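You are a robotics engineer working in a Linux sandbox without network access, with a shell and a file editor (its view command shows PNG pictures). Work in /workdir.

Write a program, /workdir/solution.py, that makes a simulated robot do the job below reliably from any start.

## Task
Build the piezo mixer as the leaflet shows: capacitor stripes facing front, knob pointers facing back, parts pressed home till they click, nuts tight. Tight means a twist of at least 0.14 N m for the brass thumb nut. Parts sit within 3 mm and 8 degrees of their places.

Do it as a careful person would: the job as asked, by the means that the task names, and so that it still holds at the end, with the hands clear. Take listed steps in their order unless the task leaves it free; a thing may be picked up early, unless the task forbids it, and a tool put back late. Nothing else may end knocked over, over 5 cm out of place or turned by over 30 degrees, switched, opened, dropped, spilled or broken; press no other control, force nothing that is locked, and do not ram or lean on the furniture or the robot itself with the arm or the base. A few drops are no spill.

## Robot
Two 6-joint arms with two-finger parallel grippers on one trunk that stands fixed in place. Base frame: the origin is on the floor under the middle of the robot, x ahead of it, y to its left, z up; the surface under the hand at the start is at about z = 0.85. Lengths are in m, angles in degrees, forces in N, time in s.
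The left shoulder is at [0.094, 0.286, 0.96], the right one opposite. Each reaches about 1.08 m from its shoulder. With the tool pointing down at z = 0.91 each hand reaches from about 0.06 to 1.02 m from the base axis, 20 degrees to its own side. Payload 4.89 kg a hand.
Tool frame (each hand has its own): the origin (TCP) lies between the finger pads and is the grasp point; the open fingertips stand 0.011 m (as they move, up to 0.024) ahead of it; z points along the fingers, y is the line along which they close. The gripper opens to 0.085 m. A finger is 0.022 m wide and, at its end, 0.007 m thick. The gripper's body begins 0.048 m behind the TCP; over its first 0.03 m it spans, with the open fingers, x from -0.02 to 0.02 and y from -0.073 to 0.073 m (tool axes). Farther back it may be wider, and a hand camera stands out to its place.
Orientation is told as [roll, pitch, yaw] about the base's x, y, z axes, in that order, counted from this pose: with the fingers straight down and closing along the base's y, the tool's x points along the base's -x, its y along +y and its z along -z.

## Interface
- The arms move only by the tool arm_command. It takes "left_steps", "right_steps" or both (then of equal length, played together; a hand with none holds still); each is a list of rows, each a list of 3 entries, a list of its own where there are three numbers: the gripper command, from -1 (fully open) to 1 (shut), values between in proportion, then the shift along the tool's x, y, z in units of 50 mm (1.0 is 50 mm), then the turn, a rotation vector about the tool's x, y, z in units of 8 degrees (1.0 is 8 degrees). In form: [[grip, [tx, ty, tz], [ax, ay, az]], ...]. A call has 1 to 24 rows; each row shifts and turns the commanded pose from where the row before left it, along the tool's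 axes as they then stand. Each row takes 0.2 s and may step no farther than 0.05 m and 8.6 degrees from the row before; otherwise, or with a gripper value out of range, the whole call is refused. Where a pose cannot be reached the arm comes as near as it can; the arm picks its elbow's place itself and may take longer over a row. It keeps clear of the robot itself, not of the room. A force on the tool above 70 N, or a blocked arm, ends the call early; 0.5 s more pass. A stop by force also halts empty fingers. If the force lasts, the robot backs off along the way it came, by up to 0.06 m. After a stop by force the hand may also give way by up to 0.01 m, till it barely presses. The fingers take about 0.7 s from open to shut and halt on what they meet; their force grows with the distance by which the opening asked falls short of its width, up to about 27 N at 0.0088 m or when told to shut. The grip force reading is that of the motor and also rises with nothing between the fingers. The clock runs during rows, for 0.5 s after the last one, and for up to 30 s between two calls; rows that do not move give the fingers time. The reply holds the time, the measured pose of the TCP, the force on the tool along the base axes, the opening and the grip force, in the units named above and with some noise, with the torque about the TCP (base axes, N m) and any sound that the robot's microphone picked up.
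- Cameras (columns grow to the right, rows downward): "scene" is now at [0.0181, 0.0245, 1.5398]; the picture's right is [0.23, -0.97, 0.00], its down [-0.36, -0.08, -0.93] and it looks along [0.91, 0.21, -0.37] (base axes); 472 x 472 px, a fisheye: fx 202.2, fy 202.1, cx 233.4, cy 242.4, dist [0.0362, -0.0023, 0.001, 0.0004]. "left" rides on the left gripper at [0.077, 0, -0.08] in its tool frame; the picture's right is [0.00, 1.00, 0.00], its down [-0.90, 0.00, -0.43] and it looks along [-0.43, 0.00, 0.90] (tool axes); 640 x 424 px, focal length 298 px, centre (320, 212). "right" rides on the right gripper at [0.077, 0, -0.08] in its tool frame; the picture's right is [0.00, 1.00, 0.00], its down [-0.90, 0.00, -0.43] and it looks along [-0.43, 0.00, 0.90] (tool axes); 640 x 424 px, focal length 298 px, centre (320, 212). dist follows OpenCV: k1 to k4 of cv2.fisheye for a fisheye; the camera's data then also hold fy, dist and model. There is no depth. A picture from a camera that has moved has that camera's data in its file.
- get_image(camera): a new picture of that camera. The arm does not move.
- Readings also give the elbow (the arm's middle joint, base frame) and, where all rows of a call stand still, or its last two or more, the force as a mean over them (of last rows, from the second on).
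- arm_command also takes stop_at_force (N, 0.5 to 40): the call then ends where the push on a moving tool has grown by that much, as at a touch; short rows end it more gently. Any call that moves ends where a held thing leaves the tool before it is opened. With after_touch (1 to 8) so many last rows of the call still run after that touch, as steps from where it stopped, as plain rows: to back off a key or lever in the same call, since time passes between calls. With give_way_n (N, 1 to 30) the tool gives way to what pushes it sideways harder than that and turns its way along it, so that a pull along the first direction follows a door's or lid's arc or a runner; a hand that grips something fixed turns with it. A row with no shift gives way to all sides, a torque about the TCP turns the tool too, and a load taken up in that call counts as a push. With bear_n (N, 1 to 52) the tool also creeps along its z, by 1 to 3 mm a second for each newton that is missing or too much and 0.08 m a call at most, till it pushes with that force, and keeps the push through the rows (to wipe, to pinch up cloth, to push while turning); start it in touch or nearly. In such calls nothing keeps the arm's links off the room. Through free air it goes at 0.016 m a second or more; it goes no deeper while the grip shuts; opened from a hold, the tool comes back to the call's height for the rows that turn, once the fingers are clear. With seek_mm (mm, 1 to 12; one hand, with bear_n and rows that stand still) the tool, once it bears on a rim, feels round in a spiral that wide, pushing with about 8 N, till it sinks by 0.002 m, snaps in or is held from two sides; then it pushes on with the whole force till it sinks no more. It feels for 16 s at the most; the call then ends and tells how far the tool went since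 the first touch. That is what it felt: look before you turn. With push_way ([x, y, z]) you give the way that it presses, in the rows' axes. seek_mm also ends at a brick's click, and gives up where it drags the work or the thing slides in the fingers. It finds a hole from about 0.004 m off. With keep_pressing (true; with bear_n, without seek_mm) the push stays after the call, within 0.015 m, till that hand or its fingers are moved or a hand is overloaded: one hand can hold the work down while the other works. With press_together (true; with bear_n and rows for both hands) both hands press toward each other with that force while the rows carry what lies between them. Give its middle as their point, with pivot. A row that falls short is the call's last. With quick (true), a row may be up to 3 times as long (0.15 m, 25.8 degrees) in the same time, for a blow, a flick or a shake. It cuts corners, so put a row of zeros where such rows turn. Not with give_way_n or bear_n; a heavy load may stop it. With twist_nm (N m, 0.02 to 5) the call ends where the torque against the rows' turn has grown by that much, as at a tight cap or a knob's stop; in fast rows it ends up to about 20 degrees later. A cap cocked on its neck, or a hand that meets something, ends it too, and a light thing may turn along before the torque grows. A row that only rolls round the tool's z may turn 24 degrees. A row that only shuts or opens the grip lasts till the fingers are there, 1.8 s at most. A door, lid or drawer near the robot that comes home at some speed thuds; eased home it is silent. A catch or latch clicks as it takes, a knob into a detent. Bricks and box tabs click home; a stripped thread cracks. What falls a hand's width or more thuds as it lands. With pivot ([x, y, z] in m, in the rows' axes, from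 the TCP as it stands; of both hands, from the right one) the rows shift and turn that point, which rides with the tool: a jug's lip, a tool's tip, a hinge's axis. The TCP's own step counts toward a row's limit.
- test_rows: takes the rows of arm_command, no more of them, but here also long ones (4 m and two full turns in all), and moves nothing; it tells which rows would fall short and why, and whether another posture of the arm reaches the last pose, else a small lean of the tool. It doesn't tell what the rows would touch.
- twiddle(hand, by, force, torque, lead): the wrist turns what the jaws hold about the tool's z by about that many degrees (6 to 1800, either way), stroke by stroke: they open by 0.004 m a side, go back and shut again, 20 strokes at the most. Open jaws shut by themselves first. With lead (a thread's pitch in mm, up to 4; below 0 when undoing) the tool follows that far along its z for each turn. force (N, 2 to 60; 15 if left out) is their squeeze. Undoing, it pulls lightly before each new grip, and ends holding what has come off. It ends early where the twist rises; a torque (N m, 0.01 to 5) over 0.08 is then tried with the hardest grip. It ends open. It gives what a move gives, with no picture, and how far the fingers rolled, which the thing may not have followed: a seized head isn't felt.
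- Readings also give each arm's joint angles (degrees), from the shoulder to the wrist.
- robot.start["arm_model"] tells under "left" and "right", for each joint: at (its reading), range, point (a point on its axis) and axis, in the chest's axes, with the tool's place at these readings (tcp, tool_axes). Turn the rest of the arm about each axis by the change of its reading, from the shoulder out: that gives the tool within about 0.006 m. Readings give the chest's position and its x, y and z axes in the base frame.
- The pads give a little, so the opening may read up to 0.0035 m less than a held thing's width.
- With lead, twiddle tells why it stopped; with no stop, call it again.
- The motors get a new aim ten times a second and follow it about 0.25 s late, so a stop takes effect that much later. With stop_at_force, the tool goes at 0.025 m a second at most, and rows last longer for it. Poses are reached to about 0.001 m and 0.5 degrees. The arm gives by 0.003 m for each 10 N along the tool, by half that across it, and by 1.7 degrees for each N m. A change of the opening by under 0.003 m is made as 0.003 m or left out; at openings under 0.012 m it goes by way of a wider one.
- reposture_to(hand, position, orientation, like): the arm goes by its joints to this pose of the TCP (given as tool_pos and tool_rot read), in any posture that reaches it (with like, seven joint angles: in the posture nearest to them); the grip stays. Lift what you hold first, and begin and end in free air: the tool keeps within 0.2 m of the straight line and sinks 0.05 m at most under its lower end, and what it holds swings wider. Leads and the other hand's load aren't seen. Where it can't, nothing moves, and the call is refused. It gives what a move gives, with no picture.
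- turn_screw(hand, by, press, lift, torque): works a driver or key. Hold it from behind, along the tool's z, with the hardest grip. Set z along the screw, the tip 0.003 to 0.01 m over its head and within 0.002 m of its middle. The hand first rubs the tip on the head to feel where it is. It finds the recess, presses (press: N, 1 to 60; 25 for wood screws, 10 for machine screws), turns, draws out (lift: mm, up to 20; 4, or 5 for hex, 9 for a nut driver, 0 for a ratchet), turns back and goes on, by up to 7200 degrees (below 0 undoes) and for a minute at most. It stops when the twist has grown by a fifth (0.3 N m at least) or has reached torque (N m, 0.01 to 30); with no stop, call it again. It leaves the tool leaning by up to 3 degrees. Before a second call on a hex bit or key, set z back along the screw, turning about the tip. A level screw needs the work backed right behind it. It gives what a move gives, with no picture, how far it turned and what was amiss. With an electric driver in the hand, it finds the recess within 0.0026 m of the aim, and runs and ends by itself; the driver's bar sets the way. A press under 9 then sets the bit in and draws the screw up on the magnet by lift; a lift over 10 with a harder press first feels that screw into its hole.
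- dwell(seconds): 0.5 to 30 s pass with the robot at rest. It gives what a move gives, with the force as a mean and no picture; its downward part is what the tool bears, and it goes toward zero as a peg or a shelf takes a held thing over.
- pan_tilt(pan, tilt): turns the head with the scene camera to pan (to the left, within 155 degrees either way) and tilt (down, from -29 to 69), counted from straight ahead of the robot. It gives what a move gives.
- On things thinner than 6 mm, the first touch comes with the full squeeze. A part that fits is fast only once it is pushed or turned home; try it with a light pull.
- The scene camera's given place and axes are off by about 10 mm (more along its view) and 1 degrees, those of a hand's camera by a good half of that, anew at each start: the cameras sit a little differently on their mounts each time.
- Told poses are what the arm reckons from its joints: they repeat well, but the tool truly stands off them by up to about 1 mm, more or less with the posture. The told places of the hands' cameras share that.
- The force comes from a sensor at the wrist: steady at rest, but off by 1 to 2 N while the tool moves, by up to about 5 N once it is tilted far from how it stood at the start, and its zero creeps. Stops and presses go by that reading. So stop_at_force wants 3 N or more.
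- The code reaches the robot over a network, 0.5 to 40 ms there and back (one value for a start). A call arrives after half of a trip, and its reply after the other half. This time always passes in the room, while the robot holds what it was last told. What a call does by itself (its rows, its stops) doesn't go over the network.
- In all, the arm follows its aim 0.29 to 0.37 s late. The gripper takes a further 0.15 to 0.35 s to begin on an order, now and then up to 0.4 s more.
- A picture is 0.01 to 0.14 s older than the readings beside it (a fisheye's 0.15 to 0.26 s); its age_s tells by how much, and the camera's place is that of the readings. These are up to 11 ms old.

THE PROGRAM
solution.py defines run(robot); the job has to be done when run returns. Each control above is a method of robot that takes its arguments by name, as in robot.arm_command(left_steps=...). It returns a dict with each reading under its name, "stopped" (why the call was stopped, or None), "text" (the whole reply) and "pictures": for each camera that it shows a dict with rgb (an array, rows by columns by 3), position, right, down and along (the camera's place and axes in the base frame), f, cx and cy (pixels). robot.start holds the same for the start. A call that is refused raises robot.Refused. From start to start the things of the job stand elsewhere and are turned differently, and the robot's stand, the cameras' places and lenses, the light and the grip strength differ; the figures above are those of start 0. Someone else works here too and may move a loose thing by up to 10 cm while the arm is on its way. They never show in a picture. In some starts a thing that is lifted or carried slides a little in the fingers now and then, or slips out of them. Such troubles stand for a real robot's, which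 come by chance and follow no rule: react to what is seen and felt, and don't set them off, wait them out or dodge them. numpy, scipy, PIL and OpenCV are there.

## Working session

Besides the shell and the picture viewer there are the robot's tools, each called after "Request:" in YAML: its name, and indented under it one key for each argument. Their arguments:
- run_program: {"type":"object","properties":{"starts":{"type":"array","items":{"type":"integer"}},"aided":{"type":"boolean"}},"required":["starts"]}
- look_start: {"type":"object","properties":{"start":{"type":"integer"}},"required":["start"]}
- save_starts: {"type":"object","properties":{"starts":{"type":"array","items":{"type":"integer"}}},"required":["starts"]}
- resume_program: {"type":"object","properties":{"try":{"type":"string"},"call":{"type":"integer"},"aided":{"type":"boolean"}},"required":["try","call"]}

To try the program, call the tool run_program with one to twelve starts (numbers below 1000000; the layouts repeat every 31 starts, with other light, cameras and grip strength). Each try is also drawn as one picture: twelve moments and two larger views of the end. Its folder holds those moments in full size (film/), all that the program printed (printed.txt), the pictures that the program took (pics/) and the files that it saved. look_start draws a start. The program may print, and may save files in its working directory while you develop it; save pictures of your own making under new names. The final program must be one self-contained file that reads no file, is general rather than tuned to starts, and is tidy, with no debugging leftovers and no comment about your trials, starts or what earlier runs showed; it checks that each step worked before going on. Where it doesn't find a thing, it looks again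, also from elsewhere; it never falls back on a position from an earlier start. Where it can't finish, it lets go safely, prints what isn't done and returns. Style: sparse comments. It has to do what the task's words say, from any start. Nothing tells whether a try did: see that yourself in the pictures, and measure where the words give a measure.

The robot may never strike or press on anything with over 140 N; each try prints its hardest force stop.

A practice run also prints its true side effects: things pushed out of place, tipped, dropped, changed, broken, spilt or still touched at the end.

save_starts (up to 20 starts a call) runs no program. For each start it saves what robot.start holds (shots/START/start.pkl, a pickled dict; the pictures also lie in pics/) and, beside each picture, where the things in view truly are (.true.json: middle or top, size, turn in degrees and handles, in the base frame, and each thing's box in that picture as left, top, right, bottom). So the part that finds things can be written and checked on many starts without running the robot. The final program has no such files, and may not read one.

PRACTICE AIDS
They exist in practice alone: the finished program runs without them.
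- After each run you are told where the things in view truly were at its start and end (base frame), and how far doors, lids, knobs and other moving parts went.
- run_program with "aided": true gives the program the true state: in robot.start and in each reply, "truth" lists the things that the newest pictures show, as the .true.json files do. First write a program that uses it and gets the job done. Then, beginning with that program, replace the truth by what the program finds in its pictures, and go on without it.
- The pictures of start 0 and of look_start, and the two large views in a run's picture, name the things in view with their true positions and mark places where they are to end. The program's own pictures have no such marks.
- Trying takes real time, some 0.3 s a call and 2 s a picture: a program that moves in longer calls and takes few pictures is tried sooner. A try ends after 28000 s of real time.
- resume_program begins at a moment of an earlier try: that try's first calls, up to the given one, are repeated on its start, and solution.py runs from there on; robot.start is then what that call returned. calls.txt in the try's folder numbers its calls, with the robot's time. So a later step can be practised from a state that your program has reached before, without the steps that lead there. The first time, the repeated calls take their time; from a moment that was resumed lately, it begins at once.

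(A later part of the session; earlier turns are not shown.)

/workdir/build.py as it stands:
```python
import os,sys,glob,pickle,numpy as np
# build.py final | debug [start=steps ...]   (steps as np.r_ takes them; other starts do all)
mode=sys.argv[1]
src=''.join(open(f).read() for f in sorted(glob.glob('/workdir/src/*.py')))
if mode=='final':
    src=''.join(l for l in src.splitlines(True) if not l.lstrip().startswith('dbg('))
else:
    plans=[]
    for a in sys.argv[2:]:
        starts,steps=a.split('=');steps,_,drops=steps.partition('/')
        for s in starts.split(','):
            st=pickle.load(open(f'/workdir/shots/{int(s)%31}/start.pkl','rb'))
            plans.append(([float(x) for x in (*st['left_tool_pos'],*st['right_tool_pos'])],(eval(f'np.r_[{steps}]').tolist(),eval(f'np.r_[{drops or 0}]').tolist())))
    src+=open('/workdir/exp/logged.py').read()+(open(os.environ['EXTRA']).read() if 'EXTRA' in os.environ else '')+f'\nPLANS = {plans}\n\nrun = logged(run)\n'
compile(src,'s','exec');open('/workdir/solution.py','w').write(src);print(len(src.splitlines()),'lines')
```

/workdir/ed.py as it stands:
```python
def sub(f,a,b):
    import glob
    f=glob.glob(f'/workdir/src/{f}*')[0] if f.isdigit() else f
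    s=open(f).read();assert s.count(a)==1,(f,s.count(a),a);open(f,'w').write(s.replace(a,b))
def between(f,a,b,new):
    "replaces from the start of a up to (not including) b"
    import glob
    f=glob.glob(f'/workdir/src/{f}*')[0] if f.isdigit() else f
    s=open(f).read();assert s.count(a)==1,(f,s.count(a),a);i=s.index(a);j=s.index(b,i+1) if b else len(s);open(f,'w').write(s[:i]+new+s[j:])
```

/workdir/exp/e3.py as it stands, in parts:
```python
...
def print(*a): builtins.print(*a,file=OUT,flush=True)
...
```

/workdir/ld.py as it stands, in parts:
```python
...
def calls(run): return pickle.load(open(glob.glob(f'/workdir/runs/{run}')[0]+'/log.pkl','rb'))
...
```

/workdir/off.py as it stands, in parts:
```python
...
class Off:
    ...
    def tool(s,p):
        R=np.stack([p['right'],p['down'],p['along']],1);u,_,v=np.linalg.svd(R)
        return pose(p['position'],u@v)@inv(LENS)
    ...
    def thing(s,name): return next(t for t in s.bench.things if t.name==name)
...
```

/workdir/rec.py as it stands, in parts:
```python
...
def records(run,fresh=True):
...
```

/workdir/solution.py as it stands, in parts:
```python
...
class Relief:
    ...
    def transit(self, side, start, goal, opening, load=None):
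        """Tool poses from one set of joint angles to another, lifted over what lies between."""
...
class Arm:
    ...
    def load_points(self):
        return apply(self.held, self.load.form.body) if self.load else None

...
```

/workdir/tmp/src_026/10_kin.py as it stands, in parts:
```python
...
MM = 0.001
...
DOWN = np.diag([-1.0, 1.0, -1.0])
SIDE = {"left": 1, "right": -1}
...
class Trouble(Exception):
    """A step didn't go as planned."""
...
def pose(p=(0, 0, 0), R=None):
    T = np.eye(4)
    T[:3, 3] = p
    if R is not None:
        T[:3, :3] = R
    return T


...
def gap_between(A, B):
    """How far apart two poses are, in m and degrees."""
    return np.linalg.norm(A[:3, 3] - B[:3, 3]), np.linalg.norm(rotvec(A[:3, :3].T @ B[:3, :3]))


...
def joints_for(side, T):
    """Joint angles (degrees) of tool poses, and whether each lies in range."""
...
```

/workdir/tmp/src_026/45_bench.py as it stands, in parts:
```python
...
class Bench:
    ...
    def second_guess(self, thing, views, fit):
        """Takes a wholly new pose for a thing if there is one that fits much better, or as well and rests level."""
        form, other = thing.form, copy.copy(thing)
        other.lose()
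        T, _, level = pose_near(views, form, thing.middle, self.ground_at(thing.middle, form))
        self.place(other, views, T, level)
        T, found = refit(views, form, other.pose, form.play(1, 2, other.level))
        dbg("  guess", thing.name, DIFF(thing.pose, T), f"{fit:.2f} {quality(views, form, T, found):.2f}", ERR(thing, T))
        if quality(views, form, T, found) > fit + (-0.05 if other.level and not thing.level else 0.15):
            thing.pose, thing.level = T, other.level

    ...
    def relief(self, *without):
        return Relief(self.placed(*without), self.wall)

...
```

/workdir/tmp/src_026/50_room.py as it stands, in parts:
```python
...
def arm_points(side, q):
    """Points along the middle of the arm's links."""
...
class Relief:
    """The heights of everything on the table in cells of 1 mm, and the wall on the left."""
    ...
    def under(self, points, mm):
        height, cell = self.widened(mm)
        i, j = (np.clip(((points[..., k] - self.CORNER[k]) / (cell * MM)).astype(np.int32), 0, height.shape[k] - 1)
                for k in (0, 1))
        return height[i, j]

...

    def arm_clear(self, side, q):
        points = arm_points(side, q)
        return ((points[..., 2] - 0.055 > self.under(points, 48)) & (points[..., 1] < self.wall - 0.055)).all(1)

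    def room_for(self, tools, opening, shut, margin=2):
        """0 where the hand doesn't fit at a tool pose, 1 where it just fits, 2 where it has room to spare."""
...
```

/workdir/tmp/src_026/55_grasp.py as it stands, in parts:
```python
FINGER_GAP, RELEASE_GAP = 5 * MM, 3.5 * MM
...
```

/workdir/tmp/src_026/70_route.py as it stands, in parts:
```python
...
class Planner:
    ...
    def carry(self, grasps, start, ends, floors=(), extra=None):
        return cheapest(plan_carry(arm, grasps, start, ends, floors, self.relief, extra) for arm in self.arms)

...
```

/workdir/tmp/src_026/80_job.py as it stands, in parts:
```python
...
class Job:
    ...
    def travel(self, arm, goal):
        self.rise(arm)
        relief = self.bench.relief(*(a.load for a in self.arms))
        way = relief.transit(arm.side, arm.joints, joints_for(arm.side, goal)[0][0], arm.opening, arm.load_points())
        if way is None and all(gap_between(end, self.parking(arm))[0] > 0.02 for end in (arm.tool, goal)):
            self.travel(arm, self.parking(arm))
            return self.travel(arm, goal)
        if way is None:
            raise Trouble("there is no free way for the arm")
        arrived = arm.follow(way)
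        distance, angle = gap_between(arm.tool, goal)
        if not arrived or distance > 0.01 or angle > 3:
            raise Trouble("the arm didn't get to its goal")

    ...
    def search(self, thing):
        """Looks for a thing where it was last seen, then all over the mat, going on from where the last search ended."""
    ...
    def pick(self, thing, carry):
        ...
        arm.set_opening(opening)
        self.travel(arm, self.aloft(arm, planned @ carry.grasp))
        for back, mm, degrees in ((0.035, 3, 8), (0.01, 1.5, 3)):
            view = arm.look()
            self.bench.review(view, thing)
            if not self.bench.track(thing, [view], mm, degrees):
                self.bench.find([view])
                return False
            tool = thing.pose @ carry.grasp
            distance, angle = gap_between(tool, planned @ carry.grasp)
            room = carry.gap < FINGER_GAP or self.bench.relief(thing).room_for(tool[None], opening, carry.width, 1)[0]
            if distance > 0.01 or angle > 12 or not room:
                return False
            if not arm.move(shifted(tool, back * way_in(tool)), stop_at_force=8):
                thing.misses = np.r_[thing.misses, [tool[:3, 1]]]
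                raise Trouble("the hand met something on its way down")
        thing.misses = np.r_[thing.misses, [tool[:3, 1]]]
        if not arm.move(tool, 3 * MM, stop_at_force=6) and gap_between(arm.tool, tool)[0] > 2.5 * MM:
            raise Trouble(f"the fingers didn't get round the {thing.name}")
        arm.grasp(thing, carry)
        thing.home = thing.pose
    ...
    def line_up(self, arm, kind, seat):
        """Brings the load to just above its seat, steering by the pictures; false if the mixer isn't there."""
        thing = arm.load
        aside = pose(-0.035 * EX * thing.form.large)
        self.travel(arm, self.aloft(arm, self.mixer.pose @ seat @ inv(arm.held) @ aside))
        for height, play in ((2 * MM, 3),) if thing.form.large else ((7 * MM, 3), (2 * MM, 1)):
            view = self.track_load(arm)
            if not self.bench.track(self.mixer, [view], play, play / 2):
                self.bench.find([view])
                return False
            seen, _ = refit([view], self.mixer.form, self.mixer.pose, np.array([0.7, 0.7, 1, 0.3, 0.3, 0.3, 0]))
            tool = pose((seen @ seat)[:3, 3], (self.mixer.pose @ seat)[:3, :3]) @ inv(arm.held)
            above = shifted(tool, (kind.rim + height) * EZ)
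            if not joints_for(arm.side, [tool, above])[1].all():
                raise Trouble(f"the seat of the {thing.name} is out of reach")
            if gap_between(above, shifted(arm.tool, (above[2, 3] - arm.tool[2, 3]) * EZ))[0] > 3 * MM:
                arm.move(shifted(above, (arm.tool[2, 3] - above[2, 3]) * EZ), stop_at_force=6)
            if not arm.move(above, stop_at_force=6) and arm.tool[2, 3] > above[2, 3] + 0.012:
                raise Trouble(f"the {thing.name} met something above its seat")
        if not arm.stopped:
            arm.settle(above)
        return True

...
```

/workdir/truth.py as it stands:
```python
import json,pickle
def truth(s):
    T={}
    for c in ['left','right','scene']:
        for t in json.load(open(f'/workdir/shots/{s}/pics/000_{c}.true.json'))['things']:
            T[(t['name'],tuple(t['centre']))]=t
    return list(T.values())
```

```bash
cd /workdir && cat src/55_grasp.py src/70_route.py src/60_arm.py; cat tmp/wl.py; cat rec.py
```

```text
FINGER_GAP, RELEASE_GAP = 5 * MM, 3.5 * MM


class Grasps:
    """Ways to pinch a part: tool poses in its frame, with widths and costs."""

    gap, margin = FINGER_GAP, 2

    def __init__(self, pinches, angles=range(0, 360, 5)):
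        """angles: of the fingers about the closing axis; at 0 they lie across the part, at 90 they point down it."""
        rows = []
        for axis, width, middle, deep, cost in pinches:
            for angle in angles:
                z = rot(axis, angle) @ np.cross(axis, EZ)
                rows.append(np.r_[np.cross(axis, z), axis, z, np.r_[middle, width, deep] * MM, cost])
        rows = np.array(rows)
        self.axes, self.middle = rows[:, :9].reshape(-1, 3, 3).transpose(0, 2, 1), rows[:, 9:12]
        self.width, self.deep, self.cost = rows[:, 12], rows[:, 13:14], rows[:, 14]

    def where(self, chosen):
        some = copy.copy(self)
        vars(some).update({name: values[chosen] for name, values in vars(self).items()})
        return some

    def choices(self, start, floors, relief):
        """Tool poses, widths and costs for the part at a pose, at the depths that its surroundings suggest."""
        around = relief.under(start[:3, 3] + 0.022 * SPINS[::9, :3, 0], 4).round(3)
        heights = {TABLE, *around[around < start[2, 3] + 0.02].astype(float).round(3)}
        return map(np.concatenate, zip(*(self.clear_of([level_floor(start, h), *floors]) for h in heights)))

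    def clear_of(self, floors):
        """Tool poses with the fingertips kept above floors (normal and height in the part's frame), and their costs."""
        x, y, z = np.moveaxis(self.axes, 2, 0)
        tip = self.middle + self.deep * z
        usable = np.ones(len(tip), bool)
        for normal, height in [*floors] * 2:
            low = tip @ normal - 11 * MM * np.abs(x @ normal) - (self.width / 2 + 12 * MM) * np.abs(y @ normal)
            way = normal - (y @ normal)[:, None] * y
            tip = tip + way * (np.maximum(height - low, 0) / np.maximum(way @ normal, 0.1))[:, None]
            usable &= z @ normal < -0.35
        past, aside = dot(tip - self.middle, z), np.abs(dot(tip - self.middle, x))
        usable &= (past > 0) & (aside < 11 * MM)
        tools = np.tile(np.eye(4), (len(tip), 1, 1))
        tools[:, :3, :3], tools[:, :3, 3] = self.axes, tip - finger_reach(self.width)[:, None] * z
        cost = self.cost + 0.4 * np.maximum(5 - past / MM, 0) + 0.3 * np.maximum(aside / MM - 5, 0)
        return tools[usable], self.width[usable], cost[usable]


class LooseGrasps:
    """The best of the pinches for which the hand has room at a thing, however that lies."""

    def __init__(self, pinches, misses, relief, tight):
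        self.gap, self.margin = (3 * MM, 1) if tight else (FINGER_GAP, 2)
        tools, width, cost = map(np.concatenate, zip(*pinches))
        usable, kept = np.flatnonzero(cost < 8), []
        cost = cost + 2 * (np.abs(tools[:, :3, 1] @ misses.T) > 0.9).sum(1)
        order = usable[np.argsort(cost[usable])]
        for w in np.unique(width[order]):
            some = order[width[order] == w][:4000]
            for back in (0, 0.015, 0.035):
                on_the_way = shifted(tools[some], back * way_in(tools[some]))
                some = some[relief.room_for(on_the_way, w + 2 * self.gap, w, self.margin) > 0]
            kept += list(some[:60])
        self.tools, self.width, self.cost = tools[kept], width[kept], 2 * cost[kept] + 2 * tight

    def choices(self, start, *_):
        return inv(start) @ self.tools, self.width, self.cost


def all_pinches(form, start):
    """Tool poses about a thing, with widths, and with costs for slanted, skew, shallow or off-centre contact."""
    angles = itertools.product(range(-60, 61, 15), range(-24, 25, 6), range(0, 180, 10))
    turns = Rotation.from_euler("yxz", list(angles), degrees=True).as_matrix() @ DOWN
    axes, skin = np.float32(start[:3, :3].T @ turns), np.float32(form.shape.skin)
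    x, y, z = np.moveaxis(np.float32((skin[:, :3] - form.middle) / MM) @ axes, 2, 0).copy()
    facing, tools = (skin[:, 3:6] @ axes)[..., 1], np.array([pose(apply(start, form.middle), turn) for turn in turns])
    for aside, deep in itertools.product(range(-15, 16, 5), range(5, 20, 2)):
        strip = np.abs(x - aside) < 10
        tip = np.where(strip, z, 99).min(1) + deep
        between, sides = strip & (z < tip[:, None] - 1), []
        for s in (1, -1):
            out = np.where(between, s * y, -99)
            touch = np.exp(2 * np.maximum(out - out.max(1, keepdims=True), -9)) * skin[:, 6]
            touch /= touch.sum(1, keepdims=True)
            middle = np.c_[dot(touch, x), dot(touch, z)]
            extent = np.sqrt(np.abs(np.c_[dot(touch, x**2), dot(touch, z**2)] - middle**2))
            sides.append((out.max(1), middle, extent, ((out > out.max(1, keepdims=True) - 1) * s * facing).max(1)))
        reach, middle, extent, square = map(np.array, zip(*sides))
        width = np.ceil(reach.mean(0)).clip(1, 30) * 2
        skew = np.linalg.norm(np.maximum(np.abs(middle[0] - middle[1]) - extent.sum(0), 0), axis=1) / width
        cost = (14 * (1 - square.mean(0)) + 25 * skew + 1.5 * np.maximum(5 - tip + middle[..., 1].max(0), 0)
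                + np.linalg.norm(middle.mean(0), axis=1) / 8 + 2 * np.linalg.norm(turns[:, :2, 2], axis=1))
        tcp = np.c_[0 * tip + aside, (reach[0] - reach[1]) / 2, tip - finger_reach(width * MM) / MM] * MM
        for turn in (0, 180):
            yield shifted(tools, np.einsum("nij,nj->ni", turns, tcp)) @ pose(R=rot(EZ, turn)), width * MM, cost


def way_in(tools):
    """The steepest direction away from a grasp that keeps the thing midway between the fingers."""
    return unit(EZ - tools[..., 2:3, 1] * tools[..., :3, 1])


def flat_pinches(axis, width, height, deep, cost=0.0, y=0.0):
    """Pinches of two faces at a height of the part (mm), with the fingertips reaching deep past that point."""
    return [(s * axis, width, (0, y, height), deep, cost) for s in (-1, 1)]


def round_pinches(width, height, deep, cost=0.0, angles=range(0, 360, 10)):
    return [(rot(EZ, angle) @ EY, width, (0, 0, height), deep, cost) for angle in angles]


def level_floor(at, height=TABLE):
    """A plane just over a height, in the frame of a part at a pose."""
    return at[2, :3], height + 2 * MM - at[2, 3]


def posture(side, tools, lift=0.05):
    """Joint angles at tool poses, and what each costs: infinite where it, or the way up from it, is out of reach."""
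    q, fine = joints_for(side, tools)
    high, fine_high = joints_for(side, shifted(tools, lift * EZ))
    lean = np.degrees(np.arccos(np.clip(-tools[:, 2, 2], -1, 1)))
    cost = (lean / 30) ** 2 + np.maximum(30 - high[:, 2], 0) / 10 + np.maximum(np.abs(q[:, 5]) - 150, 0) / 15
    return q, np.where(fine & fine_high & (lean < 68) & (np.abs(high - q).max(1) < 45), cost, np.inf)


class Carry:
    """One hand's plan to take a part from one pose to another."""

    def __init__(self, arm, grasps, grasp, width, end, cost):
        self.arm, self.grasp, self.width, self.end, self.cost = arm, grasp, width, end, cost
        self.gap, self.loose = grasps.gap, isinstance(grasps, LooseGrasps)


def plan_carry(arm, grasps, start, ends, floors, relief, extra=None):
    """The cheapest carry from start to any of ends, or None; extra gives further costs of grasps."""
    held, width, cost = grasps.choices(start, floors, relief)
    if not len(held):
        return None
    q_pick, pick_cost = posture(arm.side, start @ held)
    cost = cost + pick_cost + 6 * np.abs((start @ held)[:, 2, 1]) + np.abs(q_pick[:, 5] - arm.joints[5]) / 600
    if extra:
        cost = cost + extra(held)
    usable = np.isfinite(cost) & relief.arm_clear(arm.side, q_pick)
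    if not usable.any():
        return None
    held, width, cost, q_pick = held[usable], width[usable], cost[usable], q_pick[usable]
    places = (np.array(ends)[:, None] @ held).reshape(-1, 4, 4)
    of = np.tile(np.arange(len(held)), len(ends))
    q_place, place_cost = posture(arm.side, places)
    total = cost[of] + place_cost + np.abs(q_place[:, 5] - q_pick[of, 5]) / 400
    order = np.argsort(total)[:np.isfinite(total).sum()]
    pick_room, best = np.full(len(held), -1), None
    for first in range(0, len(order), 60):
        batch = order[first:first + 60]
        if best and total[batch[0]] >= best.cost:
            break
        batch = batch[relief.arm_clear(arm.side, q_place[batch])]
        for w in np.unique(width[of[batch]]):
            some = batch[width[of[batch]] == w]
            new = np.unique(of[some][pick_room[of[some]] < 0])
            pick_room[new] = relief.room_for(start @ held[new], w + 2 * grasps.gap, w, grasps.margin)
            some = some[pick_room[of[some]] > 0]
            for k, room in zip(some, relief.room_for(places[some], w + 2 * RELEASE_GAP, w)):
                price = total[k] + 1.5 * (2 - pick_room[of[k]]) + 0.7 * (2 - room)
                if room and (best is None or price < best.cost):
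                    best = Carry(arm, grasps, held[of[k]], w, ends[k // len(held)], price)
    return best


def cheapest(carries):
    return min(filter(None, carries), key=lambda carry: carry.cost, default=None)


def price(route):
    """How awkward one carry or a hand-over is; the slant that each hand-over has doesn't count."""
    return sum(carry.cost for carry in route) - 5 * (len(route) - 1) if route else np.inf


class Planner:
    """Finds the way of one part to its seat: in one hand, from hand to hand, or first to a stop-over."""

    def __init__(self, arms, bench, kind, thing, seats):
        self.arms, self.kind, self.seats, self.start, self.misses = arms, kind, seats, thing.pose, thing.misses
        self.relief = bench.relief(thing)
        self.spots = bench.free_spots(self.relief)

    def carry(self, grasps, start, ends, floors=(), extra=None):
        return cheapest(plan_carry(arm, grasps, start, ends, floors, self.relief, extra) for arm in self.arms)

    def finish(self, start):
        """The one or two carries that bring the part from a pose into its seat, or None."""
        kind = self.kind
        direct = self.carry(kind.grasps, start, self.seats, [kind.floor], kind.steep)
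        routes = [direct and [direct]]
        if kind.give and price(routes[0]) > 4:
            routes += [self.hand_over(start, *pair) for pair in (self.arms, self.arms[::-1])]
        return min(routes, key=price)

    def hand_over(self, start, giver, taker):
        side = SIDE[taker.side]
        give = plan_carry(giver, self.kind.give, start, [start], [], self.relief)
        for spot in self.spots if give else ():
            offer = pose(spot + 0.085 * EZ, rot(EX, 45 * side) @ rot(EZ, 90 * side) @ DOWN)
            q, cost = posture(giver.side, offer[None])
            if np.isfinite(cost[0]) and self.relief.arm_clear(giver.side, q)[0]:
                give.end = offer @ inv(give.grasp)
                if take := self.take_over(taker, give.end, give.grasp, give.width):
                    return [give, take]
        return None

    def take_over(self, taker, start, other_grasp, other_width):
        """The carry that takes the part at a pose out of the other hand and into its seat."""
        kind, fingers = self.kind, finger_shape(round(other_width / MM))
        width = round(kind.grasps.width.min() / MM)
        tips = hand_points(width + 14, width)[0][::3]

        def clear_of_giver(grasps):
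            cost = kind.steep(grasps)
            usable = np.flatnonzero(np.isfinite(cost))
            into = inv(other_grasp) @ grasps[usable]
            gap = fingers.depth(tips @ into[:, :3, :3].transpose(0, 2, 1) + into[:, None, :3, 3]).min(1)
            cost[usable] += np.where(gap > 2 * MM, np.maximum(5 - gap / MM, 0) / 3, np.inf)
            return cost

        grasps = kind.grasps.where(kind.grasps.width < (width + 2) * MM)
        return plan_carry(taker, grasps, start, self.seats, [kind.floor], self.relief, clear_of_giver)

    def stop_over(self, limit):
        """A carry to a bare spot from where the part goes on at a price under limit, or lies nearer to upright."""
        form, start, fallback = self.kind.form, self.start, None
        rests = [rest for rest in form.rests if not (self.kind.give and rest[2, 2] > 0.9)]
        for spot in self.spots[:2]:
            for rest in rests:
                ends = list(form.lying(spot, [rest], 30))
                while ends and (carry := self.carry(self.kind.grasps, start, ends, [level_floor(ends[0])])):
                    if max(price(self.finish(carry.end)), carry.cost) < limit:
                        return carry
                    if rest[2, 2] > start[2, 2] + 0.5 and limit == np.inf:
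                        fallback = fallback or carry
                    ends = [end for end in ends if gap_between(end, carry.end)[1] > 40]
        return fallback

    def fetch(self):
        """A carry to a bare spot in whatever pinch reaches the part, which tips it towards its usual way of lying."""
        form, start = self.kind.form, self.start
        pinches, up = list(all_pinches(form, start)), start[:3, :3] @ form.rests[0][2]
        choices = [LooseGrasps(pinches, self.misses, self.relief, tight) for tight in (False, True)]
        up = -up if up[2] < 0 and self.kind.name.endswith("card") else up
        lean = math.degrees(math.acos(np.clip(up[2], -1, 1))) * (self.kind.name != "capacitor")
        for tip in sorted({min(lean, most) * (lean > 25) for most in (70, 50, 0)}, reverse=True):
            turns = [rot(EZ, yaw) @ rot(unit(np.cross(up + 1e-6, EZ)), tip) @ start[:3, :3]
                     for yaw in range(0, 360, 45)]
            ends = [shifted(end, 6 * MM * EZ)
                    for spot in self.spots[:2] for end in form.rested(form.at(spot, np.array(turns)))]
            if ends and (carry := cheapest(self.carry(grasps, start, ends) for grasps in choices)):
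                return carry
        return None


class Arm:
    def __init__(self, robot, side):
        self.robot, self.side = robot, side
        self.grip, self.mount, self.tint = -1.0, LENS, None
        self.load, self.held, self.width, self.clicked = None, np.eye(4), 0.0, False
        self.read(robot.start)

    def read(self, reply):
        side = self.side
        turn = Rotation.from_euler("xyz", reply[f"{side}_tool_rot"], degrees=True).as_matrix()
        self.tool = pose(reply[f"{side}_tool_pos"], turn @ DOWN)
        self.joints = np.array(reply[f"{side}_joint angles"])[[0, 1, 3, 4, 5, 6]]
        self.opening = float(np.clip(reply[f"{side}_gripper_width"], 0, 0.085))
        self.squeeze = reply[f"{side}_gripper_force"]
        self.stopped = reply["stopped"] or ""
        self.clicked |= any(sound in str(reply.get("heard")) for sound in ("snap", "click"))
        if self.load:
            self.load.pose = self.tool @ self.held

    @property
    def dropped(self):
        return self.load and (self.opening < self.width / 4 or "left the tool" in self.stopped)

    def follow(self, tools, rest=0, **options):
        """Moves through tool poses, then stands still for so many rows; false if it was stopped."""
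        steps = [inv(a) @ b for a, b in zip([self.tool, *tools], tools)] + [np.eye(4)] * rest
        rows = [[self.grip, (s[:3, 3] / 0.05).tolist(), (rotvec(s[:3, :3]) / 8).tolist()] for s in steps]
        return self.send(rows, **options)

    def send(self, rows, **options):
        for first in range(0, len(rows), 24):
            self.read(self.robot.arm_command(**{f"{self.side}_steps": rows[first:first + 24]}, **options))
            if self.dropped:
                raise Trouble(f"the {self.load.name} slipped out of the fingers")
            if self.stopped:
                return False
        return True

    def roll(self, degrees, **options):
        count = math.ceil(abs(degrees) / 23.9)
        return self.send([[self.grip, [0, 0, 0], [0, 0, degrees / count / 8]]] * count, **options)

    def swivel(self, point, degrees, step, **options):
        """Turns the tool about the vertical through a point."""
        angles = np.linspace(0, degrees, math.ceil(abs(degrees) / step) + 1)[1:]
        return self.follow([pose(point, rot(EZ, angle)) @ pose(-point) @ self.tool for angle in angles], **options)

    def move(self, goal, step=0.03, rest=0, **options):
        return self.follow(line(self.tool, goal, step), rest, **options)

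    def settle(self, goal):
        for _ in range(2):
            if gap_between(self.tool, goal)[0] > 0.5 * MM:
                self.move(goal, stop_at_force=6)

    def set_opening(self, opening):
        self.grip = float(np.clip(1 - opening / 0.0425, -1, 1))

    def jaws(self, opening):
        self.set_opening(opening)
        self.follow([], rest=1)

    def grasp(self, thing, carry):
        """Shuts the jaws, which centre the thing and lay it flat between them."""
        self.jaws(0)
        if not (carry.width / 4 if carry.loose else carry.width - 4 * MM) < self.opening < carry.width + 4 * MM:
            raise Trouble(f"the fingers didn't close on the {thing.name} as expected")
        off = inv(self.tool) @ thing.pose @ carry.grasp
        self.held = pose(off[:3, 3] * (1, 0, 1), rot(EY, rotvec(off[:3, :3])[1])) @ inv(carry.grasp)
        self.load, self.width = thing, carry.width
        thing.pose = self.tool @ self.held

    def release(self, gap=RELEASE_GAP):
        self.load = None
        self.jaws(self.width + 2 * gap)

    def load_points(self):
        return apply(self.held, self.load.form.body) if self.load else None

    def press(self, force, rest=6, way=(), **options):
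        """Pushes straight down."""
        self.follow(list(way), rest, bear_n=force, push_way=(-self.tool[2, :3]).tolist(), **options)

    def seek(self, force, mm, undo_drift):
        """Feels for a hole and presses into it. Caught pins tip a part in the fingers; going back rights it."""
        start = self.tool
        self.press(force, seek_mm=mm)
        drift = (self.tool - start)[:3, 3] * (1, 1, 0)
        if undo_drift and not self.clicked and np.linalg.norm(drift) > 1.2 * MM:
            self.press(6, 2, line(self.tool, shifted(self.tool, 0.6 * MM * unit(drift) - drift), MM))

    def tug(self):
        """Eases off and pulls up lightly, twice, as the first pull may only end the push; true if the load is fast."""
        self.press(1, rest=5)
        return not any(self.move(shifted(self.tool, 5 * MM * EZ), MM, stop_at_force=4) for _ in range(2))

    def look(self):
        return self.view(self.robot.get_image(camera=self.side)["pictures"][self.side])

    def view(self, picture):
        view = View(picture, self.tool, self.mount, self.tint)
        view.hands, self.tint = [(finger_shape(round(self.opening / MM)), self.tool)], view.tint
        return view

    def calibrate(self):
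        """Finds how the camera sits on its mount from the open fingers in the first picture."""
        tips = Shape(fingertip_solids(self.opening), 1, 20)
        view = View(self.robot.start["pictures"][self.side], self.tool, LENS, np.ones(3))
        view.mount = rough_mount(view, tips)
        seen, _ = fit_edges([view], tips, self.tool, spread(10, 0.7), (2, 1.2, 0.8))
        self.mount = inv(seen) @ view.camera


@functools.cache
def finger_shape(opening_mm):
    return Shape(finger_solids(opening_mm * MM), 50, 50)
"closest approach of the arm model to the wall and furniture in logged runs"
from rec import *
for run in sys.argv[1:]:
  for d in sorted(glob.glob(f'runs/{run}')):
    if not glob.glob(d+'/recs.pkl'): continue
    R=records(d[5:]);b=R[-1][2];C=calls(d[5:]);rel=Relief(b.furniture,b.wall)
    rows=[]
    for n,(name,k,r) in enumerate(C):
        for s in SIDE:
            if f'{s}_joint angles' in r and name!='get_image':
                q=np.array(r[f'{s}_joint angles'])[[0,1,3,4,5,6]];P=arm_points(s,q)
                rows.append((round((b.wall-P[...,1].max())/MM),round((P[...,2]-rel.under(P,48)).min()/MM),n,s,'leant' in r['text'] and s=='left',int(P[0,:,1].argmax())))
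    print(d[5:],f'wall {b.wall:.3f}','wall',[(r[0],r[2],r[5]) for r in sorted(rows)[:3]],'furn',[(r[1],r[2]) for r in sorted(rows,key=lambda r:r[1])[:2]],'LEANT',[r for r in rows if r[4]])
"replay of recorded Bench calls"
from dev import *
from pv import show
import dev
class _U(pickle.Unpickler):
    def persistent_load(s,n): return globals()[n] if n!='robot' else None
Thing.misses=np.zeros((0,3));Form.by_marks=None;Bench.backdrop=[]
_K={k.name:k for k,_ in leaflet_steps()}
def records(run,fresh=True):
    d=glob.glob(f'/workdir/runs/{run}')[0]
    R=_U(open(d+'/recs.pkl','rb')).load();C=calls(run)
    out=[]
    for n,name,b,args,truth in R:
        def full(a):
            if isinstance(a,tuple) and a and a[0]=='view':
                p=C[a[1]][2]['pictures'][a[2]];v=View(p,a[6],a[3],a[4]) if len(a)>6 else View(p,pose(p['position'],np.stack([p['right'],p['down'],p['along']],1))@inv(LENS),LENS@a[3],a[4]);v.hands=a[5];v.n=a[1];v.side=a[2];return v
            return [full(x) for x in a] if isinstance(a,list) else a
        if fresh:
            for t in b.things:
                if t.name in _K: t.form=_K[t.name].form
        out.append((n,name,b,(lambda args=args,full=full:[full(a) for a in args]),truth,args[0].name if isinstance(args[0],Thing) else None))
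    return out
def truth_of(truth,thing,T=None):
    T=thing.pose if T is None else T
    c=[t for t in truth if all(w in t['name'] for w in thing.name.split())]
    return min(c,key=lambda t:np.linalg.norm(t['centre']-apply(T,thing.form.middle))) if c else None
def yaw_err(T,t,period=360):
    v=-T[:3,2] if t['tilt']>60 else T[:3,0]
    return (np.degrees(np.arctan2(v[1],v[0]))-t['yaw']+period/2)%period-period/2
def crop(view,shape,T,size=300,dots=True,margin=8,gain=1):
    px=view.project(apply(T,shape.outer));c=(px.min(0)+px.max(0))/2;h=np.ptp(px,axis=0).max()/2+margin;s=size/2/h
    M=np.array([[s,0,size/2-.5-s*c[0]],[0,s,size/2-.5-s*c[1]]])
    im=cv2.warpAffine(np.clip(view.rgb[:,:,::-1]*gain,0,255).astype('u1'),M,(size,size),flags=cv2.INTER_CUBIC)
    if dots:
        idx=view.edge_samples(shape,T)
        for u,v in view.project(apply(T,shape.edges[idx,:3]))@M[:,:2].T+M[:,2]: cv2.circle(im,(int(round(u)),int(round(v))),1,(255,0,255),-1)
    cv2.putText(im,str(view.n),(3,14),0,.5,(255,255,255))
    return im
if __name__=='__main__':
    ims=[]
    for run in sys.argv[2:]:
      for n,name,b,args,truth,tn in records(run):
        if tn and sys.argv[1] in tn:
            a=args();t=a[0];v=a[1] if name=='track_held' else a[1][0]
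            try: getattr(b,name)(*a)
            except Trouble as e: print(n,e)
            if t.pose is not None: ims.append(crop(v,t.form.shape,t.pose))
    show(ims[:20],5)
def job_at(run,call):
    "the Job as it was at the last record up to a call"
    import rec
    r=[r for r in records(run) if r[0]<=call][-1];n,name,b,args,truth,tn=r
    try: getattr(b,name)(*args())
    except Trouble: pass
    job=Job(Stub(calls(run)[0][2]));job.bench=b;job.mixer=b.things[0];job.kinds={k.form:k for k in _K.values()}
    return job,truth
def plan_at(run,call,step):
    job,truth=job_at(run,call);k,seat=leaflet_steps()[step];t=time.time()
    try:
        thing,route,final=job.plan(_K[k.name],seat)
        print(call,thing.name,final,[(c.arm.side,round(float(c.cost),1),c.loose,(thing.pose@c.grasp)[:3,2].round(1),c.end[2,:3].round(1)) for c in route],round(time.time()-t,1),'s')
    except Trouble as e: print(call,e,round(time.time()-t,1),'s')
    return job
```

```bash
cd /workdir && export OMP_NUM_THREADS=1 PYTHONPATH=/workdir:$PYTHONPATH; ls runs | sed 's/_start.*//' | uniq -c | tr '\n' ' '; python tmp/wl.py '026_*' 2>&1 | cut -c1-260; grep -l "leant" runs/0[12]*/calls.txt runs/0[12]*/printed.txt 2>/dev/null; cat src/10_kin.py | sed -n 50,125p
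```

```text
      1 003       1 004       1 005       1 006       6 007      12 008       1 009       3 010       3 011       4 012       4 013       4 014       4 015       4 016       8 017       3 018      12 019      12 020      12 021      10 022      10 023      10 024      12 025      12 026       1 zz 026_start11 wall 0.595 wall [(52, 38, 15), (53, 41, 15), (54, 39, 15)] furn [(110, 0), (110, 0)] LEANT [(52, 110, 38, 'left', True, 15)]
026_start13 wall 0.645 wall [(64, 78, 15), (64, 79, 15), (64, 80, 15)] furn [(79, 363), (79, 364)] LEANT []
026_start15 wall 0.595 wall [(64, 38, 15), (65, 43, 15), (65, 44, 15)] furn [(95, 189), (96, 188)] LEANT []
026_start17 wall 0.595 wall [(53, 62, 15), (53, 63, 15), (54, 60, 15)] furn [(78, 110), (78, 111)] LEANT []
026_start18 wall 0.595 wall [(54, 79, 15), (55, 81, 15), (55, 83, 15)] furn [(110, 0), (110, 0)] LEANT []
026_start22 wall 0.595 wall [(55, 139, 15), (55, 144, 15), (55, 145, 15)] furn [(110, 0), (110, 0)] LEANT []
026_start23 wall 0.690 wall [(82, 16, 15), (83, 18, 15), (84, 14, 15)] furn [(97, 142), (97, 143)] LEANT []
026_start26 wall 0.645 wall [(56, 0, 15), (56, 1, 15), (56, 3, 15)] furn [(110, 0), (110, 0)] LEANT []
026_start28 wall 0.595 wall [(56, 316, 15), (58, 318, 15), (58, 320, 15)] furn [(110, 0), (110, 0)] LEANT []
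026_start29 wall 0.595 wall [(59, 54, 15), (59, 57, 15), (59, 58, 15)] furn [(101, 84), (101, 85)] LEANT []
026_start6 wall 0.595 wall [(56, 81, 15), (56, 86, 15), (56, 87, 15)] furn [(110, 0), (110, 0)] LEANT []
026_start9 wall 0.600 wall [(56, 124, 15), (58, 129, 15), (58, 130, 15)] furn [(110, 0), (110, 0)] LEANT []


def shifted(T, by):
    T = np.array(T)
    T[..., :3, 3] += by
    return T


def gap_between(A, B):
    """How far apart two poses are, in m and degrees."""
    return np.linalg.norm(A[:3, 3] - B[:3, 3]), np.linalg.norm(rotvec(A[:3, :3].T @ B[:3, :3]))


def line(A, B, step=0.04, turn=7.5):
    """Poses from A (left out) to B."""
    distance, angle = gap_between(A, B)
    count = max(1, math.ceil(distance / step), math.ceil(angle / turn))
    axis = rotvec(A[:3, :3].T @ B[:3, :3])
    return [pose(A[:3, 3] + t * (B[:3, 3] - A[:3, 3]), A[:3, :3] @ rot(axis, t))
            for t in np.arange(1, count + 1) / count]


def dot(a, b):
    return (a * b).sum(-1)


def shoulder(side):
    return np.array([0.06, 0.42 * SIDE[side], 0.96])


def joints_for(side, T):
    """Joint angles (degrees) of tool poses, and whether each lies in range."""
    s = SIDE[side]
    T = np.asarray(T).reshape(-1, 4, 4)
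    x, z = T[:, :3, 0], T[:, :3, 2]
    wrist = T[:, :3, 3] - 0.242 * z - shoulder(side)
    r = np.maximum(np.hypot(wrist[:, 0], wrist[:, 1]), 0.135)
    head = np.arctan2(wrist[:, 1], wrist[:, 0]) + s * np.arcsin(0.134 / r)
    out = np.stack([np.cos(head), np.sin(head), 0 * head], 1)
    across = np.cross(EZ, out)
    link = unit(np.cross(z, across))
    a, b = dot(wrist - 0.1 * link, out), (wrist - 0.1 * link)[:, 2]
    elbow = np.arccos(np.clip((a * a + b * b - 0.425**2 - 0.392**2) / (2 * 0.425 * 0.392), -1, 1))
    lift = np.arctan2(a, b) - np.arctan2(0.392 * np.sin(elbow), 0.425 + 0.392 * np.cos(elbow))
    bend = lift + elbow + np.pi / 2 - np.arctan2(dot(link, out), link[:, 2])
    bend = (bend + 1.35) % (2 * np.pi) - 1.35
    swing = np.pi / 2 + np.arcsin(np.clip(s * dot(z, across), -1, 1))
    spin = s * np.arctan2(dot(np.cross(link, x), z), -dot(link, x))
    q = np.degrees(np.stack([-s * head, lift, elbow, bend, swing, spin], 1))
    return q, ((q > JOINT_LOW) & (q < JOINT_HIGH)).all(1) & (r > 0.2)


def chain(side, q):
    """Tool poses and the corner points of the arm at joint angles."""
    s = SIDE[side]
    q = np.radians(np.asarray(q, float).reshape(-1, 6))
    head = -s * q[:, 0]
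    out = np.stack([np.cos(head), np.sin(head), 0 * head], 1)
    across = np.cross(EZ, out)

    def leaning(angle):
        return out * np.sin(angle)[:, None] + EZ * np.cos(angle)[:, None]

    inward = -s * across
    top = shoulder(side) + 0.138 * inward
    elbow = top + 0.425 * leaning(q[:, 1])
    fore = elbow - 0.131 * inward
    fore_end = fore + 0.392 * leaning(q[:, 1] + q[:, 2])
    knee = fore_end + 0.127 * inward
    link = leaning(q[:, 1] + q[:, 2] + np.pi / 2 - q[:, 3])
    wrist = knee + 0.1 * link
    z = np.cross(across, link) * np.sin(q[:, 4:5]) + inward * np.cos(q[:, 4:5])
    x = -link * np.cos(q[:, 5:]) + s * np.cross(z, link) * np.sin(q[:, 5:])
    T = np.tile(np.eye(4), (len(q), 1, 1))
    T[:, :3] = np.stack([x, np.cross(z, x), z, wrist + 0.242 * z], -1)
    return T, np.stack([top, elbow, fore, fore_end, knee, wrist], 1)
```

```bash
cd /workdir && export OMP_NUM_THREADS=1 PYTHONPATH=/workdir:$PYTHONPATH; cat pt.py; python tmp/wl.py '025_*' '024_*' '022_*' 2>&1 | cut -c1-200 | sed 's/furn.*LEANT/LEANT/'; grep -rl "leant" runs --include=*.txt | head; nproc
```

```text
from dev import *
from truth import truth
def layout(s):
    job=Job(Stub(pickle.load(open(f'/workdir/shots/{s}/start.pkl','rb'))));found,rest=pickle.load(open(f'/workdir/tmp/bench{s}.pkl','rb'))
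    for th,(P,l) in zip(job.bench.things,found): th.pose,th.level=P,l
    vars(job.bench).update(rest);return job
def desc(c): return f"{c.arm.side[0].upper()}{c.cost:.1f}"
if __name__=='__main__':
  for s in map(int,sys.argv[1:]):
    job=layout(s);out=[];t=time.time()
    for kind,seat in job.steps:
        o=''
        for _ in range(4):
            if all(t.pose is None for t in job.bench.things if t.form is kind.form): o='LOST';thing=next(t for t in job.bench.things if t.form is kind.form);break
            try: thing,route,final=job.plan(kind,seat)
            except Trouble as e: o+='FAIL';thing=next(t for t in job.bench.things if t.form is kind.form);break
            o+=('' if thing.form is kind.form else thing.name)+'>'.join(map(desc,route))
            if final: break
            o+='~~' if route[0].loose else '~';thing.pose=route[0].end if not route[0].loose or thing.level else thing.form.lying(route[0].end[:3,3],thing.form.rests[-2:-1],360)[0]
        out+=[kind.name[:3]+kind.name.split()[-1][0]+':'+o] if len(o)>4 or o[-3:]>'2.5' else []
        job.bench.things.remove(thing)
        solids=job.mixer.form.shape.solids+[x.moved(seat) for x in thing.form.shape.solids]
        job.mixer.form=Form(solids,'grey' if any(x.paint=='grey' for x in solids) else 'board',9)
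    print(s,round(time.time()-t),'s',*out,flush=True)
025_start11 wall 0.590 wall [(67, 150, 15), (67, 152, 15), (67, 154, 15)] LEANT []
025_start13 wall 0.645 wall [(55, 147, 15), (55, 173, 15), (55, 199, 15)] LEANT []
025_start15 wall 0.595 wall [(41, 263, 15), (64, 265, 15), (65, 261, 15)] LEANT [(41, 110, 263, 'left', True, 15), (64, 110, 265, 'left', True, 15)]
025_start18 wall 0.595 wall [(54, 19, 15), (54, 22, 15), (55, 14, 15)] LEANT []
025_start19 wall 0.690 wall [(90, 73, 15), (128, 142, 15), (128, 158, 15)] LEANT []
025_start2 wall 0.595 wall [(54, 18, 15), (55, 19, 15), (55, 20, 15)] LEANT []
025_start21 wall 0.595 wall [(103, 210, 15), (104, 188, 15), (104, 189, 15)] LEANT []
025_start22 wall 0.595 wall [(55, 14, 15), (55, 19, 15), (56, 20, 15)] LEANT []
025_start4 wall 0.690 wall [(57, 307, 15), (57, 309, 15), (57, 311, 15)] LEANT []
025_start6 wall 0.595 wall [(57, 38, 15), (57, 40, 15), (57, 46, 15)] LEANT []
025_start7 wall 0.595 wall [(56, 19, 15), (56, 23, 15), (56, 25, 15)] LEANT []
025_start9 wall 0.600 wall [(55, 146, 15), (58, 150, 15), (58, 151, 15)] LEANT []
024_start1 wall 0.745 wall [(53, 116, 15), (54, 419, 15), (55, 86, 15)] LEANT []
024_start10 wall 0.595 wall [(69, 54, 15), (69, 290, 15), (103, 386, 15)] LEANT []
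024_start12 wall 0.595 wall [(59, 108, 15), (103, 283, 15), (103, 284, 15)] LEANT []
024_start14 wall 0.595 wall [(47, 139, 15), (47, 140, 15), (47, 141, 15)] LEANT []
024_start16 wall 0.645 wall [(61, 195, 15), (61, 200, 15), (61, 201, 15)] LEANT []
024_start20 wall 0.695 wall [(55, 406, 15), (59, 400, 15), (60, 474, 15)] LEANT []
024_start24 wall 0.590 wall [(65, 201, 15), (65, 203, 15), (65, 204, 15)] LEANT []
024_start3 wall 0.590 wall [(59, 63, 15), (59, 65, 15), (63, 16, 15)] LEANT []
024_start5 wall 0.590 wall [(54, 22, 15), (55, 14, 15), (55, 16, 15)] LEANT []
024_start8 wall 0.690 wall [(50, 67, 15), (51, 70, 15), (51, 71, 15)] LEANT []
022_start63 wall 0.740 wall [(55, 107, 15), (56, 99, 15), (56, 101, 15)] LEANT []
022_start66 wall 0.690 wall [(55, 305, 15), (55, 306, 15), (55, 307, 15)] LEANT []
022_start70 wall 0.690 wall [(57, 165, 15), (57, 168, 15), (57, 169, 15)] LEANT []
022_start72 wall 0.590 wall [(58, 121, 15), (58, 122, 15), (58, 123, 15)] LEANT []
022_start74 wall 0.595 wall [(56, 21, 15), (57, 14, 15), (58, 16, 15)] LEANT []
022_start76 wall 0.595 wall [(59, 124, 15), (59, 125, 15), (59, 127, 15)] LEANT []
022_start79 wall 0.590 wall [(55, 136, 15), (55, 138, 15), (55, 140, 15)] LEANT []
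022_start85 wall 0.695 wall [(62, 141, 15), (62, 143, 15), (62, 144, 15)] LEANT []
022_start89 wall 0.595 wall [(56, 251, 15), (56, 253, 15), (57, 198, 15)] LEANT []
022_start90 wall 0.595 wall [(54, 299, 15), (54, 300, 15), (54, 302, 15)] LEANT []
runs/025_start15/out.txt
runs/004_start0/printed.txt
runs/005_start0/out.txt
runs/026_start11/out.txt
1
```

```bash
cd /workdir && grep -h "  guess" runs/02[456]/out.txt runs/02[456]_*/out.txt 2>/dev/null | awk '{print}' | python3 -c "
import sys,re
for l in sys.stdin:
    m=re.search(r' (-?\d\.\d\d) (-?\d\.\d\d) ',l)
    if m and float(m[2])-float(m[1])>0.15: print(l.strip()[:170])
"; grep -n -B3 -A3 "guess" runs/026_start11/out.txt | sed -n 1,16p | cut -c1-170
```

```text
guess nut [  -4.5    2.9   -0.3  -33.    21.8 -174.7] 0.63 1.12 E[ 0.9 -0.5  1.1] tilt 25/34 yaw 0.0
guess yellow knob [ -7.1  -8.1  13.3   6.6 100.9  77.9] 0.74 1.16 E[-1.1 -0.9  3.4] tilt 91/90 yaw 88.4
guess green card [ -0.3   0.4   4.4 -13.   -6.5   0.4] 0.63 0.86 E[-0.2  0.9  3.7] tilt 104/107 yaw -1.2
guess capacitor [  -1.9   19.9   -1.  -133.6    4.1   69.6] 0.79 0.97 E[ 0.9 -4.6  9.6] tilt 90/90 yaw 88.0
guess capacitor [-1.2 -2.   4.2 -7.7  2.8  1.8] 0.74 0.90 E[-0.3 -1.4  4. ] tilt 8/0 yaw 1.3
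guess capacitor [  7.4 -11.3 -14.3  66.4  60.8  -5.3] 0.52 1.02 E[-0.6 -1.2 -0.4] tilt 90/90 yaw 16.1
guess yellow knob [  2.5   2.9   3.3  21.7  -2.6 -12.2] 0.56 0.75 E[ 1.2 -2.3  3.9] tilt 32/90 yaw 6.7
guess green card [ -25.6  -22.7   -0.     0.    -0.  -179.1] 0.69 1.07 E[-0.5 -1.1 -0.2] tilt 90/90 yaw -0.4
guess yellow card [  7.4  -0.9  10.6 131.9  -9.5 -75.4] 0.62 1.10 E[4.8 1.  4.6] tilt 80/39 yaw 65.9
guess yellow card [-27.6 -14.7  -0.    0.    0.  179.5] 0.73 1.12 E[-0.3 -0.3 -0.2] tilt 90/90 yaw 7.9
guess capacitor [  0.5  -4.4   1.7 -11.   -1.4  -0.6] 0.68 0.84 E[ 0.  -2.8  1.5] tilt 11/0 yaw 1.0
74-#36 t93.8 r4.3  {'left_steps': 20} p[0.5695, 0.485, 0.9706] F[0.0, -0.2, -0.1] w31.3 g0.1
75-#37 pic left r1.3
76-  track capacitor [-0.8 -0.6  0.   0.  -0.   0.9] f0.70 l-0.10 1805 E[-0.2 -0.1 -0. ] tilt 0/0 yaw 1.6
77:  guess capacitor [  0.5  -4.4   1.7 -11.   -1.4  -0.6] 0.68 0.84 E[ 0.  -2.8  1.5] tilt 11/0 yaw 1.0
78-#38 t98.0 r3.0  {'left_steps': 2, 'stop_at_force': 8} p[0.5716, 0.4674, 0.952] F[-0.5, 0.3, -0.2] w31.3 g0.1 the left forearm leant on something, up to 71 N stopped in
79-TROUBLE the hand met something on its way down
80-#39 t99.4 r1.1  {'left_steps': 1, 'stop_at_force': 10} p[0.5722, 0.4646, 0.9718] F[-0.3, 0.6, -0.3] w31.3 g0.0
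--
88-#45 t106.2 r1.3  {'left_steps': 2} p[0.5675, 0.4848, 0.9718] F[0.0, 0.3, 0.1] w31.6 g0.0
89-#46 pic left r1.4
90-  track capacitor [-0.2  0.4  0.  -0.   0.   3.9] f0.70 l-0.14 1780 E[-0.1  0.1 -0. ] tilt 0/0 yaw 2.8
91:  guess capacitor [ -1.3  -5.6   3.2 -14.8   2.8  -1.2] 0.68 0.82 E[-1.  -3.3  2.8] tilt 15/0 yaw 2.3
92-#47 t110.2 r3.0  {'left_steps': 2, 'stop_at_force': 8} p[0.5677, 0.4855, 0.9278] F[-0.2, -0.1, 0.4] w31.6 g0.1
93-#48 pic left r0.8
94-  track capacitor [ 0.2 -0.   0.   0.  -0.  -2.9] f0.71 l0.11 3154 E[ 0.1  0.1 -0. ] tilt 0/0 yaw -0.1
95:  guess capacitor [ -1.2  -6.3   1.5 -15.4   2.8   1.3] 0.73 0.70 E[-0.7 -3.9  1.2] tilt 16/0 yaw 1.9
```

```bash
cd /workdir && export OMP_NUM_THREADS=1 PYTHONPATH=/workdir:$PYTHONPATH; cat > tmp/e1.py <<'EOF'
from ed import *
sub('45','fit + (-0.05 if other.level and not thing.level else 0.15):','fit + 0.15 + 0.2 * (int(thing.level) - int(other.level)):')
sub('50','''    def arm_clear(self, side, q):
        points = arm_points(side, q)
        return ((points[..., 2] - 0.055 > self.under(points, 48)) & (points[..., 1] < self.wall - 0.055)).all(1)
''','''    def arm_clear(self, side, q, margin=0.057):
        points = arm_points(side, q)
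        return ((points[..., 2] - margin > self.under(points, 48)) & (points[..., 1] < self.wall - margin)).all(1)

    def reachable(self, side, *tools):
        """Whether an arm gets to tool poses, which may lie a little off those planned, without touching anything."""
        q, fine = joints_for(side, tools)
        return fine.all() and self.arm_clear(side, q, 0.05).all()
''')
sub('80','''        relief = self.bench.relief(*(a.load for a in self.arms))
        way =''','''        relief = self.bench.relief(*(a.load for a in self.arms))
        if not relief.reachable(arm.side, goal):
            raise Trouble("there is no room for the arm at its goal")
        way =''')
sub('80','''            tool = thing.pose @ carry.grasp
            distance, angle = gap_between(tool, planned @ carry.grasp)
            room = carry.gap < FINGER_GAP or self.bench.relief(thing).room_for(tool[None], opening, carry.width, 1)[0]
            if distance > 0.01 or angle > 12 or not room:
''','''            tool, relief = thing.pose @ carry.grasp, self.bench.relief(thing)
            distance, angle = gap_between(tool, planned @ carry.grasp)
            room = carry.gap < FINGER_GAP or relief.room_for(tool[None], opening, carry.width, 1)[0]
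            if distance > 0.01 or angle > 12 or not room or not relief.reachable(arm.side, tool):
''')
sub('80','''            if not joints_for(arm.side, [tool, above])[1].all():''','''            if not self.bench.relief(thing).reachable(arm.side, tool, above):''')
EOF
python tmp/e1.py; sed -n 1,40p src/10_kin.py | grep -n "JOINT"; ls tmp/bench*.pkl | wc -l; python build.py debug; cat > tmp/rc.py <<'EOF'
"would Relief.reachable have refused poses that logged runs got to?"
from rec import *
for run in sys.argv[1:]:
  for d in sorted(glob.glob(f'runs/{run}')):
    if not glob.glob(d+'/recs.pkl'): continue
    R=records(d[5:]);C=calls(d[5:]);bad=[]
    for n,name,b,args,truth,tn in R:
        r=C[n][2];rel=None
        for s in SIDE:
            if f'{s}_tool_pos' not in r: continue
            T=pose(r[f'{s}_tool_pos'],Rotation.from_euler('xyz',r[f'{s}_tool_rot'],degrees=True).as_matrix()@DOWN)
            rel=rel or b.relief()
            if not rel.reachable(s,T):
                q,f=joints_for(s,T);P=arm_points(s,q)
                bad.append((n,s[0],name,bool(f[0]),round((b.wall-P[...,1].max())/MM),round((P[...,2]-rel.under(P,48)).min()/MM)))
    print(d[5:],bad[:6],flush=True)
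EOF
time python tmp/rc.py '022_*' '026_*' 2>&1 | cut -c1-250
```

```text
16:JOINT_LOW = np.array([-165, -90, 10, 15, 20, -171])
17:JOINT_HIGH = np.array([165, 107, 158, 240, 160, 171])
21
2455 lines
022_start63 []
022_start66 []
022_start70 []
022_start72 []
022_start74 []
022_start76 []
022_start79 []
022_start85 []
022_start89 []
022_start90 []
026_start11 []
026_start13 []
026_start15 []
026_start17 []
026_start18 []
026_start22 []
026_start23 []
026_start26 []
026_start28 []
026_start29 []
026_start6 []
026_start9 []
real	0m6.339s
user	0m5.010s
sys	0m1.206s
```

```bash
cd /workdir && export OMP_NUM_THREADS=1 PYTHONPATH=/workdir:$PYTHONPATH; cat > tmp/e1.py <<'EOF'
from ed import *
sub('50','''margin=0.057):''','''margin=0.055):''')
sub('50','''self.arm_clear(side, q, 0.05).all()''','''self.arm_clear(side, q, LEAST_MARGIN).all()''')
sub('50','''

@functools.cache
def hand_points''','''
LEAST_MARGIN = 0.05  # from the middle of a link to the room


@functools.cache
def hand_points''')
sub('80','''        relief = self.bench.relief(*(a.load for a in self.arms))
        if not relief.reachable(arm.side, goal):
            raise Trouble("there is no room for the arm at its goal")
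        way = relief.transit(arm.side, arm.joints, joints_for(arm.side, goal)[0][0], arm.opening, arm.load_points())
''','''        relief, joints = self.bench.relief(*(a.load for a in self.arms)), joints_for(arm.side, goal)[0][0]
        if not relief.arm_clear(arm.side, joints, LEAST_MARGIN)[0]:
            raise Trouble("there is no room for the arm at its goal")
        way = relief.transit(arm.side, arm.joints, joints, arm.opening, arm.load_points())
''')
EOF
python tmp/e1.py; python build.py final && python lint.py; grep -n -B4 -A4 "^LEAST" solution.py
```

```text
2265 lines
max line 121 1 over 120; 0 over 130
[]
1234-    """Whether a good part of a thing would lie inside another."""
1235-    core = 0.7 * form.body + 0.3 * form.middle
1236-    return np.mean(other.shape.depth(apply(inv(at) @ T, core)) < -0.5 * MM) > 0.2
1237-
1238:LEAST_MARGIN = 0.05  # from the middle of a link to the room
1239-
1240-
1241-@functools.cache
1242-def hand_points(opening_mm, shut_mm):
```

```bash
cd /workdir && export OMP_NUM_THREADS=1 PYTHONPATH=/workdir:$PYTHONPATH; sed -i '1i\\' src/50_room.py; python build.py final; awk 'length>120{print NR": "$0}' solution.py; grep -n -B4 -A4 "^LEAST" solution.py
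```

```text
2266 lines
1874:         """Looks for a thing where it was last seen, then all over the mat, going on from where the last search ended."""
1235-    core = 0.7 * form.body + 0.3 * form.middle
1236-    return np.mean(other.shape.depth(apply(inv(at) @ T, core)) < -0.5 * MM) > 0.2
1237-
1238-
1239:LEAST_MARGIN = 0.05  # from the middle of a link to the room
1240-
1241-
1242-@functools.cache
1243-def hand_points(opening_mm, shut_mm):
```

```bash
cd /workdir && export OMP_NUM_THREADS=1 PYTHONPATH=/workdir:$PYTHONPATH; python - <<'EOF'
from ed import *
sub('80','then all over the mat, going on from where the last search ended."""','then all over the mat, going on where the last search ended."""')
EOF
python build.py final && python lint.py && cp solution.py tmp/final_027.py && rm -rf tmp/src_027 && cp -r src tmp/src_027; python -c "import solution"
```

```text
2266 lines
max line 120 0 over 120; 0 over 130
[]
```

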